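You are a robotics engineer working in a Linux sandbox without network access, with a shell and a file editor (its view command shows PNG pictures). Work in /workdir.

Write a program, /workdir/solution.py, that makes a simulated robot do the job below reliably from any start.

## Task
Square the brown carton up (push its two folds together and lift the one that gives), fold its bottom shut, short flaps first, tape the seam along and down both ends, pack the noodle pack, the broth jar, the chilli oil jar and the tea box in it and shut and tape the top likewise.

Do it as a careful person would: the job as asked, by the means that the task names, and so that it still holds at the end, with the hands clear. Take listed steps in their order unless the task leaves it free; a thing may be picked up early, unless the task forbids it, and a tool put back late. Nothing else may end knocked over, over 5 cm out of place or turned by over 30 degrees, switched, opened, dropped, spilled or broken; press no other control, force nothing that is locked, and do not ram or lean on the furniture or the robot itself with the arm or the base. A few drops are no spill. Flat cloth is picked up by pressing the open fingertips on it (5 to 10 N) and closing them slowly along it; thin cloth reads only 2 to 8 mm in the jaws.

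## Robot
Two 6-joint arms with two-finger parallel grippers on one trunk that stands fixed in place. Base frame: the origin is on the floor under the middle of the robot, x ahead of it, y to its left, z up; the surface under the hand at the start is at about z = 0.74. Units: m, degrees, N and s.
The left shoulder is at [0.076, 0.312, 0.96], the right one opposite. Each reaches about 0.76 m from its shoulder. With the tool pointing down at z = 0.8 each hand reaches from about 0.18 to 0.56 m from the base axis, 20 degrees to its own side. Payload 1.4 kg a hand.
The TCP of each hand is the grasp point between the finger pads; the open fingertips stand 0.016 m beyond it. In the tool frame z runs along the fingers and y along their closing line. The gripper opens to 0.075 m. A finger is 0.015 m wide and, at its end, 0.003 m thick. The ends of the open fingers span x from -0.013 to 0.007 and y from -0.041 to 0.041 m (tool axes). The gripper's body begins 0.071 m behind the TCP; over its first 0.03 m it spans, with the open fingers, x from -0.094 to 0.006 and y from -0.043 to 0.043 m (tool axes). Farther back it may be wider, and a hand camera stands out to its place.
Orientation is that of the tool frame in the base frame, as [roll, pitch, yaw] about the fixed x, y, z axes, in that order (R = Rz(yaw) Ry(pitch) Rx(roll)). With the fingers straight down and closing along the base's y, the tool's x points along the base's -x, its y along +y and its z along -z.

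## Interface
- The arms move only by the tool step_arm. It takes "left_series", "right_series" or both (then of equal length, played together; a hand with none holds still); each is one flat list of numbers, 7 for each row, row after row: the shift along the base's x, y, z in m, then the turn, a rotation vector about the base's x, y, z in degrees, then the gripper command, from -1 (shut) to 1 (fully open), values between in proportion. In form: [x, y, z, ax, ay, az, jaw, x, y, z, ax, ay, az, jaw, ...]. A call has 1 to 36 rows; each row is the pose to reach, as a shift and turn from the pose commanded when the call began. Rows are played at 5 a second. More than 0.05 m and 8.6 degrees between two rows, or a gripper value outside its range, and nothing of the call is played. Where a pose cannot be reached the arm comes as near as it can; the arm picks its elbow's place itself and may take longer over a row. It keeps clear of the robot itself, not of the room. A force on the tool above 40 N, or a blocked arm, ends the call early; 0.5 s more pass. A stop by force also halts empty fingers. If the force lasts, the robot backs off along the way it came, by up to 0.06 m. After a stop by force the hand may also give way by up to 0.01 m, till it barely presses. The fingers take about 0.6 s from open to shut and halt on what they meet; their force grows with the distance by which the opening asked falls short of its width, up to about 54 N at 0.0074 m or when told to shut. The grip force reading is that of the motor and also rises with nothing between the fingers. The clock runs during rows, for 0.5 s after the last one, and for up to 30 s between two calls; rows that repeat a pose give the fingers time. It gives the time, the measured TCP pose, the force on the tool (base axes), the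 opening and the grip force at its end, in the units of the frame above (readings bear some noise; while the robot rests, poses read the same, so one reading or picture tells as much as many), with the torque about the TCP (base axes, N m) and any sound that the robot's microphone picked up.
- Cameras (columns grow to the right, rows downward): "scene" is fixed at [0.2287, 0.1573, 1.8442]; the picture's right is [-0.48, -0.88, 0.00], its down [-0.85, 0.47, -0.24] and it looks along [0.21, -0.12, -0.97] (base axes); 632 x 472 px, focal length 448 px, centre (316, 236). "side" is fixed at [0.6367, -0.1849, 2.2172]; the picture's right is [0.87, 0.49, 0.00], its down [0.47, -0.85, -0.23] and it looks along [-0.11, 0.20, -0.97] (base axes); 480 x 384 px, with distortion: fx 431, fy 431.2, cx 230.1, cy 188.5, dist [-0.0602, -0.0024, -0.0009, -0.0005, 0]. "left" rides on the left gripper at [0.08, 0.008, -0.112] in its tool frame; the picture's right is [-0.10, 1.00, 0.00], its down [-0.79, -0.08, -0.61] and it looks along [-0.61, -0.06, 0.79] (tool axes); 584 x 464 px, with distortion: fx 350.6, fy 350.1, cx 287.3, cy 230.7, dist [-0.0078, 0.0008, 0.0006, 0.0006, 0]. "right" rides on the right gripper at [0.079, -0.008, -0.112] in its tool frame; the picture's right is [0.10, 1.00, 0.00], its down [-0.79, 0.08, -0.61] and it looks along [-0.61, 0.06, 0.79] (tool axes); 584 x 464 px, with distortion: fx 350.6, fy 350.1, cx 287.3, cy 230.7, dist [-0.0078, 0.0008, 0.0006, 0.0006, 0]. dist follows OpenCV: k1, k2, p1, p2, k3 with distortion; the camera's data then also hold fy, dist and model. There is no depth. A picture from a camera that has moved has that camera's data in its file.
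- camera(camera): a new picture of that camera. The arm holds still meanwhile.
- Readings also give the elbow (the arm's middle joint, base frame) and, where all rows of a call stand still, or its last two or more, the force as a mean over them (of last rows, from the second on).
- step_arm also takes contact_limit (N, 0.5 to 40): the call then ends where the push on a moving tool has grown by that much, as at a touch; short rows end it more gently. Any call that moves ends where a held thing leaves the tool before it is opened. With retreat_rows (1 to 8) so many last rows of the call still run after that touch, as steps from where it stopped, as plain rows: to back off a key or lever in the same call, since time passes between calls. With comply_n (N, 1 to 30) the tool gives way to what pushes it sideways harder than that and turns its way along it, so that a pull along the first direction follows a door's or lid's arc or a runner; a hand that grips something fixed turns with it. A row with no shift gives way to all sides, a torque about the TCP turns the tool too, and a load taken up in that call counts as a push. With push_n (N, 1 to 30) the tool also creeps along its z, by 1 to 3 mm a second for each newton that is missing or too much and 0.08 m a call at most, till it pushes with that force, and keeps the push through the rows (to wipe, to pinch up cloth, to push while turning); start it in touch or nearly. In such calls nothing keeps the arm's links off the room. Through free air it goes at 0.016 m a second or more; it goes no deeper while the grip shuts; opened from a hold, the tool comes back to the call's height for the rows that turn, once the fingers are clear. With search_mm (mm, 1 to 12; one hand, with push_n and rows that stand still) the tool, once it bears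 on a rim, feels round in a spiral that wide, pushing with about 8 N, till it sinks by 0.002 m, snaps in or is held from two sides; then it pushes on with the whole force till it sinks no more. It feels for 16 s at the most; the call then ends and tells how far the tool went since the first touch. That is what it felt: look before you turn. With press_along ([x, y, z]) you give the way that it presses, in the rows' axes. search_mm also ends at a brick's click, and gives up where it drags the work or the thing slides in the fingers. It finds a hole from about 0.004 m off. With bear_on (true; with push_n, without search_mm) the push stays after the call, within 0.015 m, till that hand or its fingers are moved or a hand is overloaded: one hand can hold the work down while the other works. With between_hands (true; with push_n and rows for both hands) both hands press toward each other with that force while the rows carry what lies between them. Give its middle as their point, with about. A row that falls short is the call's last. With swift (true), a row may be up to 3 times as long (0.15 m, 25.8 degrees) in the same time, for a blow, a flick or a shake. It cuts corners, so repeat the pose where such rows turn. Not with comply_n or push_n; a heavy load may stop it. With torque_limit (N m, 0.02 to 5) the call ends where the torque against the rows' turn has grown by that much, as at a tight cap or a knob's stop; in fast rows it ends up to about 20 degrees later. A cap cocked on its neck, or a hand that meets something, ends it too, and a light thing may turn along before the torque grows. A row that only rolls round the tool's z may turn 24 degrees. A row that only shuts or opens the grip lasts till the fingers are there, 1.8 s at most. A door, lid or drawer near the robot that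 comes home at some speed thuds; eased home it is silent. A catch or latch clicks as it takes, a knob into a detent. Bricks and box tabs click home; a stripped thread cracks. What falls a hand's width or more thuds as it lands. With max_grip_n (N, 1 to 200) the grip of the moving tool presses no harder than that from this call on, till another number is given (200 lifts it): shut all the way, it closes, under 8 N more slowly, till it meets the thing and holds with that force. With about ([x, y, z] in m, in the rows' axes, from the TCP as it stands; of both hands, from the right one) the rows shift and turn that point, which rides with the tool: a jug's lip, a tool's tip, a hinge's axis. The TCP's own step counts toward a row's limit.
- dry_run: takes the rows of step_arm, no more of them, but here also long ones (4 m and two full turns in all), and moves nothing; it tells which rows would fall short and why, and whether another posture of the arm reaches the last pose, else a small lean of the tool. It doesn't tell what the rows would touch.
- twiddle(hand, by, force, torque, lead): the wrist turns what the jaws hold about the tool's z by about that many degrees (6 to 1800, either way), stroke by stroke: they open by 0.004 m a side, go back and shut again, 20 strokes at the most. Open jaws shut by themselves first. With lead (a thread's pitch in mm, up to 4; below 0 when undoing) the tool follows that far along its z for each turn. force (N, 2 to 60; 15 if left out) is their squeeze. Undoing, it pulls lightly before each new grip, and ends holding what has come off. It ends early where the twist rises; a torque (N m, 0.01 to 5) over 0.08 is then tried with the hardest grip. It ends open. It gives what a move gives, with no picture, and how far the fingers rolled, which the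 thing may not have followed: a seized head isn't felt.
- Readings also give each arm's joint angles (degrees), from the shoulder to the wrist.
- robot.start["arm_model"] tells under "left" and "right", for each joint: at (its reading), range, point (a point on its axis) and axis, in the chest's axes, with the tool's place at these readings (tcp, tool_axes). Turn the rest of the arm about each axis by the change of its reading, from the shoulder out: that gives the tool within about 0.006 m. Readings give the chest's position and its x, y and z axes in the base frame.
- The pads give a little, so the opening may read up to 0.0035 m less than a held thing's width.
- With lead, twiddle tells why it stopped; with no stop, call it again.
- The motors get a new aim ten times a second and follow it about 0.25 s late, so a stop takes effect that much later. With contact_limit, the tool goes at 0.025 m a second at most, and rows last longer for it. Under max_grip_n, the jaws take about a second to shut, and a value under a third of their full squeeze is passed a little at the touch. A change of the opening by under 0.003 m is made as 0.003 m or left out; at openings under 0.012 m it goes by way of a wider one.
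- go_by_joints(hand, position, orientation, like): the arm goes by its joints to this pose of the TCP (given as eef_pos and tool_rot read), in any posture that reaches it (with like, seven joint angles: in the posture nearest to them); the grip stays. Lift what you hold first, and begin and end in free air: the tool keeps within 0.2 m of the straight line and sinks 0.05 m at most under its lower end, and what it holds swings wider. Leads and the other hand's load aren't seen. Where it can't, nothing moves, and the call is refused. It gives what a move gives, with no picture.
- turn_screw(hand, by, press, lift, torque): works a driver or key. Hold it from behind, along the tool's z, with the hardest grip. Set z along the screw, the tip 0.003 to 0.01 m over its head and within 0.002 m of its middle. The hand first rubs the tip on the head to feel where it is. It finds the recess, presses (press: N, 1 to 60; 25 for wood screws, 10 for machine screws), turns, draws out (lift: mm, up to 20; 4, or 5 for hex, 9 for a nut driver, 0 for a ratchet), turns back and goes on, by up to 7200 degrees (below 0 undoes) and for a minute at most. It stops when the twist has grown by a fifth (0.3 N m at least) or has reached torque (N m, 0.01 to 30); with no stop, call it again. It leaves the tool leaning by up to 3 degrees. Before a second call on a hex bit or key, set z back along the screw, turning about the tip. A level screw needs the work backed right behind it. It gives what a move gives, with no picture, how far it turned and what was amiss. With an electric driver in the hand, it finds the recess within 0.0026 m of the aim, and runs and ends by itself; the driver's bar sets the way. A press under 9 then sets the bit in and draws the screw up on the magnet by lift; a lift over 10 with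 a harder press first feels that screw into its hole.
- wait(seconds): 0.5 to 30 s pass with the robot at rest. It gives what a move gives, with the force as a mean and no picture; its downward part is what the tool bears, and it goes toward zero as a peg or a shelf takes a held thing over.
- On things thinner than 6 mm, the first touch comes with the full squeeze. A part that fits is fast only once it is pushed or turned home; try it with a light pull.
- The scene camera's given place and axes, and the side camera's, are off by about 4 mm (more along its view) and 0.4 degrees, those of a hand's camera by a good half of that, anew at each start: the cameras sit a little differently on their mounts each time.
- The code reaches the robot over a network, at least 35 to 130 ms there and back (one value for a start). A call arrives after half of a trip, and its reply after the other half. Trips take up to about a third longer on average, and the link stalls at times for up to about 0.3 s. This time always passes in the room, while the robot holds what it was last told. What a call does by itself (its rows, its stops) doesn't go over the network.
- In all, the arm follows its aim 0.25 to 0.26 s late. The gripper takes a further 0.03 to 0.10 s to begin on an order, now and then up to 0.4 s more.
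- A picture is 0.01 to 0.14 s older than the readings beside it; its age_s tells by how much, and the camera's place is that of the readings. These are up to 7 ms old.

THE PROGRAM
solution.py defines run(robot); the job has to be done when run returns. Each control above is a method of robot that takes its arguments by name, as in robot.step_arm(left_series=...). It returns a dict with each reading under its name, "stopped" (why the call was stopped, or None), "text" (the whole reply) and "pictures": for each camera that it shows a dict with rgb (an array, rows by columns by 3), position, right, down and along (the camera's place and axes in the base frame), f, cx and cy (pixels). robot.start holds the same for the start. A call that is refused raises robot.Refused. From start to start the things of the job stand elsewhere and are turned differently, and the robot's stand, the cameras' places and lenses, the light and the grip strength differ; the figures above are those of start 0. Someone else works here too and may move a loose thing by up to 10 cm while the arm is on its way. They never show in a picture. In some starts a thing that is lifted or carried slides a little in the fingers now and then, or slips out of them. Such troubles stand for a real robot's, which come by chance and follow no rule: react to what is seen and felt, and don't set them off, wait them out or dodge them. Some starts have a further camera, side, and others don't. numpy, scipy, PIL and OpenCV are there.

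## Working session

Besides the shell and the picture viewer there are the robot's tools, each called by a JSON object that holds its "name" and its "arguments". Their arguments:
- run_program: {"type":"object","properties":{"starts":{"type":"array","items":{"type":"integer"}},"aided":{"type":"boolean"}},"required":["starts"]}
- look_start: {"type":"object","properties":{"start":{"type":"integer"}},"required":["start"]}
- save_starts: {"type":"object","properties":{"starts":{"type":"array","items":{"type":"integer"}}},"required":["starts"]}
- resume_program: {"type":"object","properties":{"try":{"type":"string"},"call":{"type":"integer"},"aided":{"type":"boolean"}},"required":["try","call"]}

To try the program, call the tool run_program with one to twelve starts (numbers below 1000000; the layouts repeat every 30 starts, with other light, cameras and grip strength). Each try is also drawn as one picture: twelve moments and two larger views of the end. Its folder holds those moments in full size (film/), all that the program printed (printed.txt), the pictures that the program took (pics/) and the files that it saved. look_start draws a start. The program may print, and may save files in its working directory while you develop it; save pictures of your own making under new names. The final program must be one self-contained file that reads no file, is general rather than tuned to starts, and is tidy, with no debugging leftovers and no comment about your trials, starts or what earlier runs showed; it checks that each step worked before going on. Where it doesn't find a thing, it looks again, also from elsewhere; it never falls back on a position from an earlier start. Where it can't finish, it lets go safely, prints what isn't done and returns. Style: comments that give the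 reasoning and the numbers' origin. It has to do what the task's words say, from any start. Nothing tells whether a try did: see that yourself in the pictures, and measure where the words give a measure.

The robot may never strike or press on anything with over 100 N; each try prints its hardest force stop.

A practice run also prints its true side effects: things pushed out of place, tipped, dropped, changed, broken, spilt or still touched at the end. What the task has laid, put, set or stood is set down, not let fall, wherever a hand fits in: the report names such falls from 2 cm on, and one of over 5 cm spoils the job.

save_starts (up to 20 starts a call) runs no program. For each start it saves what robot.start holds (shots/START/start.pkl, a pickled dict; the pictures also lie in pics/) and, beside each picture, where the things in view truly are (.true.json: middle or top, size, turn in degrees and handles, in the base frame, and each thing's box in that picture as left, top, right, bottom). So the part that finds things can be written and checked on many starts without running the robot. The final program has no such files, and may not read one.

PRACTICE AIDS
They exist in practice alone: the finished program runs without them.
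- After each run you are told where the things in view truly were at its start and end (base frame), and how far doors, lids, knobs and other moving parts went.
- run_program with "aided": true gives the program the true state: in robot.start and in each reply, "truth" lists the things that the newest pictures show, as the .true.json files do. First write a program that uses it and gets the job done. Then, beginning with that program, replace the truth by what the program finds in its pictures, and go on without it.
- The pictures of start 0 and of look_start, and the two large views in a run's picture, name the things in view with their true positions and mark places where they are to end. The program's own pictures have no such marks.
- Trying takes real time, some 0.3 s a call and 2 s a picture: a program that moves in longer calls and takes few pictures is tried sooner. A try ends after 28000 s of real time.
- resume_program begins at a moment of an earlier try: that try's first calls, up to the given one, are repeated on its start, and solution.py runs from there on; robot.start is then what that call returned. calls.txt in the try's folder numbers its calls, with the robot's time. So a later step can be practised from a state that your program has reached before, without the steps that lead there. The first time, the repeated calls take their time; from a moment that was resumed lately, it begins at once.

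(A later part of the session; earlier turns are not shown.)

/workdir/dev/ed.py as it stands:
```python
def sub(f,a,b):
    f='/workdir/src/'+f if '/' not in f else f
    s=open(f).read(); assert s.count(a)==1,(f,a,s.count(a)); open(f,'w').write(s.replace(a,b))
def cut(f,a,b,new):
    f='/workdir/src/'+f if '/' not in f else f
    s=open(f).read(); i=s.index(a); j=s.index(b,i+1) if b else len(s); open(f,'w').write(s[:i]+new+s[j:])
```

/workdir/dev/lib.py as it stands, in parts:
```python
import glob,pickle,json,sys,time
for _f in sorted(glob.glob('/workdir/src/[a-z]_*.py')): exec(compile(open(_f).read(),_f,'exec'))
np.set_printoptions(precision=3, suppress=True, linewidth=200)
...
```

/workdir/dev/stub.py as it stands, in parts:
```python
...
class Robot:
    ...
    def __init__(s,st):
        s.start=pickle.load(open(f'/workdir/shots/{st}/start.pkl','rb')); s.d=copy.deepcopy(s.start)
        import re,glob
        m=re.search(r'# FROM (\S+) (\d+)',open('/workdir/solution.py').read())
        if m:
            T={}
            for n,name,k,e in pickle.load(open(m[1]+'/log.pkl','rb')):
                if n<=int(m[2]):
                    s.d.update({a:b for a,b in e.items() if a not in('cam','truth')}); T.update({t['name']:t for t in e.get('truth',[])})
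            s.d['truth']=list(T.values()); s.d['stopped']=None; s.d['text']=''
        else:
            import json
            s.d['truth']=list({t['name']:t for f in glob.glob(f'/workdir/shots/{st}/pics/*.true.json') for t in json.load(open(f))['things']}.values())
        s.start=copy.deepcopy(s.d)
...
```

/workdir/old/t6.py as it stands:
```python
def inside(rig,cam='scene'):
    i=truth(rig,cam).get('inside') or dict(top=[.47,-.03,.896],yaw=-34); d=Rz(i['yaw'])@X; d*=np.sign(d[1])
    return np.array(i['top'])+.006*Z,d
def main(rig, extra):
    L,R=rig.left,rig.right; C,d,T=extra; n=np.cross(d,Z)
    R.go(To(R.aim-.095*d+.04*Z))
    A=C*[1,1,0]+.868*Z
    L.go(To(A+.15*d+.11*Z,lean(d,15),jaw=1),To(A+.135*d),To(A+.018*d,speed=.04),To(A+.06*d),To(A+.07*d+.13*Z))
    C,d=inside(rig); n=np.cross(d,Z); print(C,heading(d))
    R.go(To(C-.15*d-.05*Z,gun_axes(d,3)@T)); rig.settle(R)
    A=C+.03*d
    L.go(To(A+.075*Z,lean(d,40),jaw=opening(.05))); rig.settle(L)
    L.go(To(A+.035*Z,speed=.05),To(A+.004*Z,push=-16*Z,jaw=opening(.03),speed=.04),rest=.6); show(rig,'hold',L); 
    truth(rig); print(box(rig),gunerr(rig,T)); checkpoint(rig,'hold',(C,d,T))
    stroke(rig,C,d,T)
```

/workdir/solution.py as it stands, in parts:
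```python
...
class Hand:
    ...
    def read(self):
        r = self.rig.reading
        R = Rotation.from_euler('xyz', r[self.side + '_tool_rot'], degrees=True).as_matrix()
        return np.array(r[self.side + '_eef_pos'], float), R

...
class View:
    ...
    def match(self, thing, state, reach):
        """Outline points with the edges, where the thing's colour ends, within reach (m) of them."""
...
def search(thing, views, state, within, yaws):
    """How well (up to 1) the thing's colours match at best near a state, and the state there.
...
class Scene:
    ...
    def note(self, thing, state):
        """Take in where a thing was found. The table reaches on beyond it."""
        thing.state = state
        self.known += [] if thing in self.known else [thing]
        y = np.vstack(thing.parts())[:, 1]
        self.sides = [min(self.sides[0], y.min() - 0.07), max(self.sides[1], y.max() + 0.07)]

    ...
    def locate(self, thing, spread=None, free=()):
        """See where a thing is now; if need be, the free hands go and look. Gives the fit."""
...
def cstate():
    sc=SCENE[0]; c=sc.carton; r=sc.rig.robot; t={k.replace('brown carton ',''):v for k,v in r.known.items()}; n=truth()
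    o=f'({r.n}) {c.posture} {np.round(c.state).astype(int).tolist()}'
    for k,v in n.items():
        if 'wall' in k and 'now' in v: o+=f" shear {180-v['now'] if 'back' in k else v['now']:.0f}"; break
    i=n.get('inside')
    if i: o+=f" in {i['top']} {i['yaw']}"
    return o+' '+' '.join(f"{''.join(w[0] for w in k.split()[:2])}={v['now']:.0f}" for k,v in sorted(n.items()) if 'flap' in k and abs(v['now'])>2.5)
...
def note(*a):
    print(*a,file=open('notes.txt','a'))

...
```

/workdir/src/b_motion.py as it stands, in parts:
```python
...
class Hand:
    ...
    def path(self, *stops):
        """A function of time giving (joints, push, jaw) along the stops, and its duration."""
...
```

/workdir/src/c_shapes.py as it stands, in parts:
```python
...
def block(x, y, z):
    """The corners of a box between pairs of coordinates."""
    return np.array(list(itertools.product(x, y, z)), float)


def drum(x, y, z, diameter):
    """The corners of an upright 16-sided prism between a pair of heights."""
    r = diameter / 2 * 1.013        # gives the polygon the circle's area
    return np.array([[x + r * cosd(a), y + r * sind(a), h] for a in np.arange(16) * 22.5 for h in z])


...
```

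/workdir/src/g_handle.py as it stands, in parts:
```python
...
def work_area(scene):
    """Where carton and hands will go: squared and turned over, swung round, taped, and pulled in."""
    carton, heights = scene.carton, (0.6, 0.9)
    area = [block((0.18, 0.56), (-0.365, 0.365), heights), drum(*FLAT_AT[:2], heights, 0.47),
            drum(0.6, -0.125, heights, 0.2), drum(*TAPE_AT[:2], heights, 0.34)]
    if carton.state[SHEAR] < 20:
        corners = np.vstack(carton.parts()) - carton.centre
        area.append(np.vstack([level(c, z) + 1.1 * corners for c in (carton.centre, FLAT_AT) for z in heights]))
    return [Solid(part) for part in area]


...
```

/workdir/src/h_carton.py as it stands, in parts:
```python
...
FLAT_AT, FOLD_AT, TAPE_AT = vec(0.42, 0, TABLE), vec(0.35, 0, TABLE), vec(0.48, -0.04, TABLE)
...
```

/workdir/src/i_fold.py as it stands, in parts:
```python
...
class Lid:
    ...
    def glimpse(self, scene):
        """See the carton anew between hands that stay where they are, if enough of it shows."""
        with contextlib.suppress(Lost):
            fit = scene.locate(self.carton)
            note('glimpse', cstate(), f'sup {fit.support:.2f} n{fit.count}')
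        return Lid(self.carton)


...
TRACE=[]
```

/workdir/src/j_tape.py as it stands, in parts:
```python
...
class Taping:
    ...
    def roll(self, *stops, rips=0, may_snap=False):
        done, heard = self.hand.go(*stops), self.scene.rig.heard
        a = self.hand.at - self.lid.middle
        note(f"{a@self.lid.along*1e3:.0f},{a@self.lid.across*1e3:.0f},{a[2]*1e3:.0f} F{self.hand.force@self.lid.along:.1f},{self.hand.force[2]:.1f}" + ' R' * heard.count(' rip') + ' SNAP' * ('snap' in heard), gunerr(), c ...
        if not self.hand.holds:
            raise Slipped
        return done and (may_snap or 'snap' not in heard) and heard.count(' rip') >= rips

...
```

```bash
cd /workdir; python3 - <<'E'
import sys; sys.path.insert(0,'dev')
from ed import *
sub('g_handle.py','''    """Where carton and hands will go: squared and turned over, swung round, taped, and pulled in."""
    carton, heights = scene.carton, (0.6, 0.9)
    area = [block((0.18, 0.56), (-0.365, 0.365), heights), drum(*FLAT_AT[:2], heights, 0.47),
            drum(0.6, -0.125, heights, 0.2), drum(*TAPE_AT[:2], heights, 0.34)]
''','''    """Where carton and hands will go: squared, turned over, swung round, taped, and pulled in."""
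    carton, heights = scene.carton, (0.6, 0.9)
    area = [block((0.18, 0.56), (-0.365, 0.365), heights), block((0.3, 0.47), (-0.385, 0.385), heights),
            drum(*FLAT_AT[:2], heights, 0.47), drum(0.6, -0.125, heights, 0.2), drum(*TAPE_AT[:2], heights, 0.34)]
''')
E
export OMP_NUM_THREADS=1; (timeout 500 python3 dev/t6.py $(seq 0 14) > /tmp/a.txt 2>&1 &); timeout 500 python3 dev/t6.py $(seq 15 29) > /tmp/b.txt 2>&1; sleep 5; cat /tmp/a.txt /tmp/b.txt | cut -c1-220
```

```text
 0 sides [-0.59  0.55] gun [ 588. -437.   -8.] |no t15 300,440 |ch t45 300,-460 /br t15 320,-280 /te t45 320,280 2s
 1 sides [-0.55  0.55] gun [ 438. -260.   15.] |ta t10 460,-440,-10 |te t0 300,440 |ch t15 600,-380 |br t30 600,-300 /no t50 300,280 /br t15 320,-280 /ch t15 320,-280 7s
 2 sides [-0.55  0.55] gun [ 719. -357.   -8.] |no t22 300,440 |br t0 300,-440 |te t0 400,440 |ch t0 380,-440 4s
 3 sides [-0.55  0.55] gun [ 648. -358.   -0.] |br t0 300,-440 |no t30 300,440 /ch t52 320,-280 /te t30 320,280 3s
 4 sides [-0.55  0.55] gun [ 526. -368.  -14.] |ta t10 460,-440,-10 |br t15 600,-360 |ch t30 600,-280 /br t15 320,-280 /ch t0 320,-280 /te t30 320,280 6s
 5 sides [-0.55  0.55] gun [ 659. -331.  345.] |ta t25 460,-440,-10 |no t30 300,440 |br t15 600,-360 |ch t45 600,-280 /br t15 320,-280 /ch t0 320,-280 /te t30 320,280 7s
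 6 sides [-0.68  0.55] gun [ 522. -525.   21.] |br t0 300,-460 |no t15 300,440 |ch t0 380,-460 |te t0 400,440 3s
 7 sides [-0.64  0.55] gun [ 611. -494.  353.] |te t0 300,440 |br t0 300,-460 |no t15 420,460 /ch t30 320,-280 5s
 8 sides [-0.62  0.55] gun [ 676. -471.   20.] |ch t0 300,-460 |no t30 300,440 |te t45 400,440 /br t45 320,-280 4s
 9 sides [-0.55  0.55] gun [ 658. -347.    1.] |ta t25 460,-440,-10 |no t15 300,440 |br t15 600,-360 |te t0 400,440 |ch t30 600,-280 /br t15 320,-280 /ch t0 320,-280 9s
10 sides [-0.55  0.55] gun [ 436. -304.  -19.] |ta t10 460,-440,-10 |ch t15 600,-380 |no t30 300,440 |br t30 600,-300 /br t15 320,-280 /ch t15 320,-280 /te t45 320,280 6s
11 sides [-0.58  0.55] gun [ 517. -434.   19.] |ch t0 300,-460 |no t30 300,440 |te t15 400,440 |br t45 380,-420 3s
12 sides [-0.58  0.55] gun [ 435. -458.    5.] |no t30 300,440 |br t30 280,-420 /ch t45 320,-280 /te t45 320,280 2s
13 sides [-0.55  0.55] gun [ 597. -405.    7.] |no t15 300,440 |br t0 300,-440 |ch t45 380,-440 /te t30 320,280 2s
14 sides [-0.55  0.55] gun [ 725. -352.  341.] |br t0 300,-440 |no t15 300,440 |ch t45 380,-440 /te t30 320,280 3s
15 sides [-0.55  0.55] gun [ 499. -405.   17.] |ta t10 460,-440,-10 |no t15 300,440 |ch t15 600,-380 /br t52 320,-280 /ch t15 320,-280 /te t30 320,280 5s
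16 sides [-0.55  0.55] gun [ 579. -395.   12.] |no t15 300,440 |br t0 300,-440 |ch t15 380,-460 /ch t15 320,-280 /te t30 320,280 6s
17 sides [-0.64  0.55] gun [ 575. -472.   30.] |br t0 300,-460 |no t30 300,440 |te t15 400,440 /ch t15 320,-280 3s
18 sides [-0.55  0.55] gun [ 554. -376.  353.] |ta t10 460,-440,-10 |no t15 300,440 |ch t15 600,-380 |br t45 600,-300 /br t15 320,-280 /ch t15 320,-280 8s
19 sides [-0.6   0.55] gun [ 703. -442.  349.] |no t15 300,440 |br t0 300,-460 |te t15 400,440 /ch t15 320,-280 5s
no tape gun
20 sides [-0.58  0.55] gun [ 600. -450.    0.] |no t15 300,440 |ch t0 300,-460 |br t15 380,-460 /te t0 320,280 4s
21 sides [-0.65  0.55] gun [ 593. -511.   17.] |te t0 300,440 |ch t15 300,-460 |no t30 480,440 /br t30 320,-280 5s
22 sides [-0.55  0.55] gun [ 502. -317.  -10.] |ta t10 460,-440,-10 |no t15 300,440 |te t0 400,440 |br t15 600,-360 |ch t0 600,-280 /br t15 320,-280 /ch t0 320,-280 8s
23 sides [-0.55  0.55] gun [ 545. -396.    1.] |ta t10 460,-440,-10 |ch t15 600,-380 |no t30 300,440 |br t15 600,-300 /br t15 320,-280 /ch t15 320,-280 /te t30 320,280 8s
24 sides [-0.66  0.55] gun [ 453. -518.   18.] |br t0 300,-460 |no t15 300,440 |ch t0 380,-440 |te t30 400,440 4s
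25 sides [-0.55  0.55] gun [ 600. -363.   29.] |te t0 300,440 |br t15 300,-440 |ch t45 380,-440 /no t22 320,280 3s
26 sides [-0.55  0.55] gun [ 573. -375.    5.] |ta t10 460,-440,-10 |no t15 300,440 |te t0 400,440 |ch t45 600,-380 /ch t15 320,-280 3s
27 sides [-0.55  0.55] gun [ 736. -388.  350.] |br t0 300,-440 |te t0 300,440 |no t15 420,440 /ch t52 320,-280 3s
28 sides [-0.55  0.58] gun [ 529. -328.   28.] |ta t10 460,-440,-10 |br t45 600,-360 /no t15 320,280 /br t15 320,-280 /ch t55 320,-280 /te t30 320,280 3s
29 sides [-0.55  0.61] gun [ 472. -356.   17.] |ta t10 460,-440,-10 |br t15 600,-360 |ch t45 600,-280 /br t15 320,-280 /ch t0 320,-280 /te t0 320,280 4s
```

```bash
cd /workdir; python3 - <<'E'
import sys; sys.path.insert(0,'dev')
from ed import *
sub('i_fold.py','''            fit = scene.locate(self.carton)
            note('glimpse', cstate(), f'sup {fit.support:.2f} n{fit.count}')
''','''            scene.locate(self.carton)
            note('glimpse', cstate())
''')
sub('j_tape.py','''        a = self.hand.at - self.lid.middle
        note(f"{a@''','''        note(f"{(a:=self.hand.at-self.lid.middle)@''')
E
cat > src/0_head.txt <<'E'
"""Set up a flat carton, tape its bottom, pack four things into it, and shut and tape its top.

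The arms are soft, and they and the cameras are off by some degrees, so the robot first calibrates
them on the flat carton. From then on each thing is found by fitting its outline to the pictures,
and each path is given as the places and forces that a point of the hand should have. Every step
is checked by sight, feel or sound, and repeated if it went wrong.

Lengths are in m, angles in degrees and forces in N, except where a state is said to be in mm.
Sizes of things were measured on them; those of the arms come from the robot's arm model.
"""
E
cat > final <<'E'
#!/usr/bin/env python3
# tidy solution.py: library + z_run, without the development lines
import glob,re
s=open('/workdir/src/0_head.txt').read()+''.join(open(f).read() for f in sorted(glob.glob('/workdir/src/[a-z]_*.py')))
s=''.join(l for l in s.splitlines(True) if not re.match(r'\s*(note\(|nshow\(|checkpoint\(|TRACE)',l))
s=re.sub(r'\n{4,}','\n\n\n',s).rstrip()+'\n'
assert not re.search(r'\b(nshow|cstate|gunerr|itemerr|checkpoint|TRACE|truth)\b',s)
compile(s,'solution.py','exec'); open('/workdir/solution.py','w').write(s); print(len(s.splitlines()),'lines', max(map(len,s.splitlines())),'widest')
E
chmod +x final; ./final; python3 -m pyflakes solution.py 2>&1 | head; python3 - <<'E'
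import ast,builtins,re
s=open('/workdir/solution.py').read(); t=ast.parse(s)
defs=[n.name for n in ast.walk(t) if isinstance(n,(ast.FunctionDef,ast.ClassDef))]+[x.id for n in t.body if isinstance(n,ast.Assign) for tt in n.targets for x in ast.walk(tt) if isinstance(x,ast.Name)]
print('unused',[d for d in defs if len(re.findall(r'\b'+d+r'\b',s))<2])
import symtable
def walk(st):
    for sy in st.get_symbols():
        if sy.is_global() and sy.is_referenced() and sy.get_name() not in G and not hasattr(builtins,sy.get_name()): print('undefined',sy.get_name(),st.get_name())
        if st.get_type()=='function' and sy.is_local() and sy.is_assigned() and not sy.is_referenced() and sy.get_name()!='_' and not any(sy.get_name() in [x.get_name() for x in c.get_symbols()] for c in st.get_children()): print('unused local',sy.get_name(),st.get_name())
    for c in st.get_children(): walk(c)
top=symtable.symtable(s,'s','exec'); G={x.get_name() for x in top.get_symbols() if x.is_assigned() or x.is_imported() or x.is_namespace()}
walk(top)
E
```

```text
2670 lines 146 widest
python3.13: No module named pyflakes
unused []
unused local shift bridge
unused local twist bridge
unused local times go
unused local still go
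unused local f go
unused local p0 play
unused local R0 play
unused local r drum
unused local R limbs
unused local first outline
unused local span search
unused local reach __init__
unused local corners misses
unused local block_of calibrate
unused local low all_gaps
unused local high all_gaps
unused local p ways_out
unused local stops travel
unused local depth grasps
unused local edge grasps
unused local askew plan_move
unused local axes pick
unused local corners work_area
unused local spots drag
unused local time drag
unused local middle open_out
unused local folds open_out
unused local z open_out
unused local lift open_out
unused local force open_out
unused local hold cage
unused local time cage
unused local clasp quarter_turn
unused local way quarter_turn
unused local goal crease
unused local slid crease
unused local aside fold_shorts
unused local room step
```

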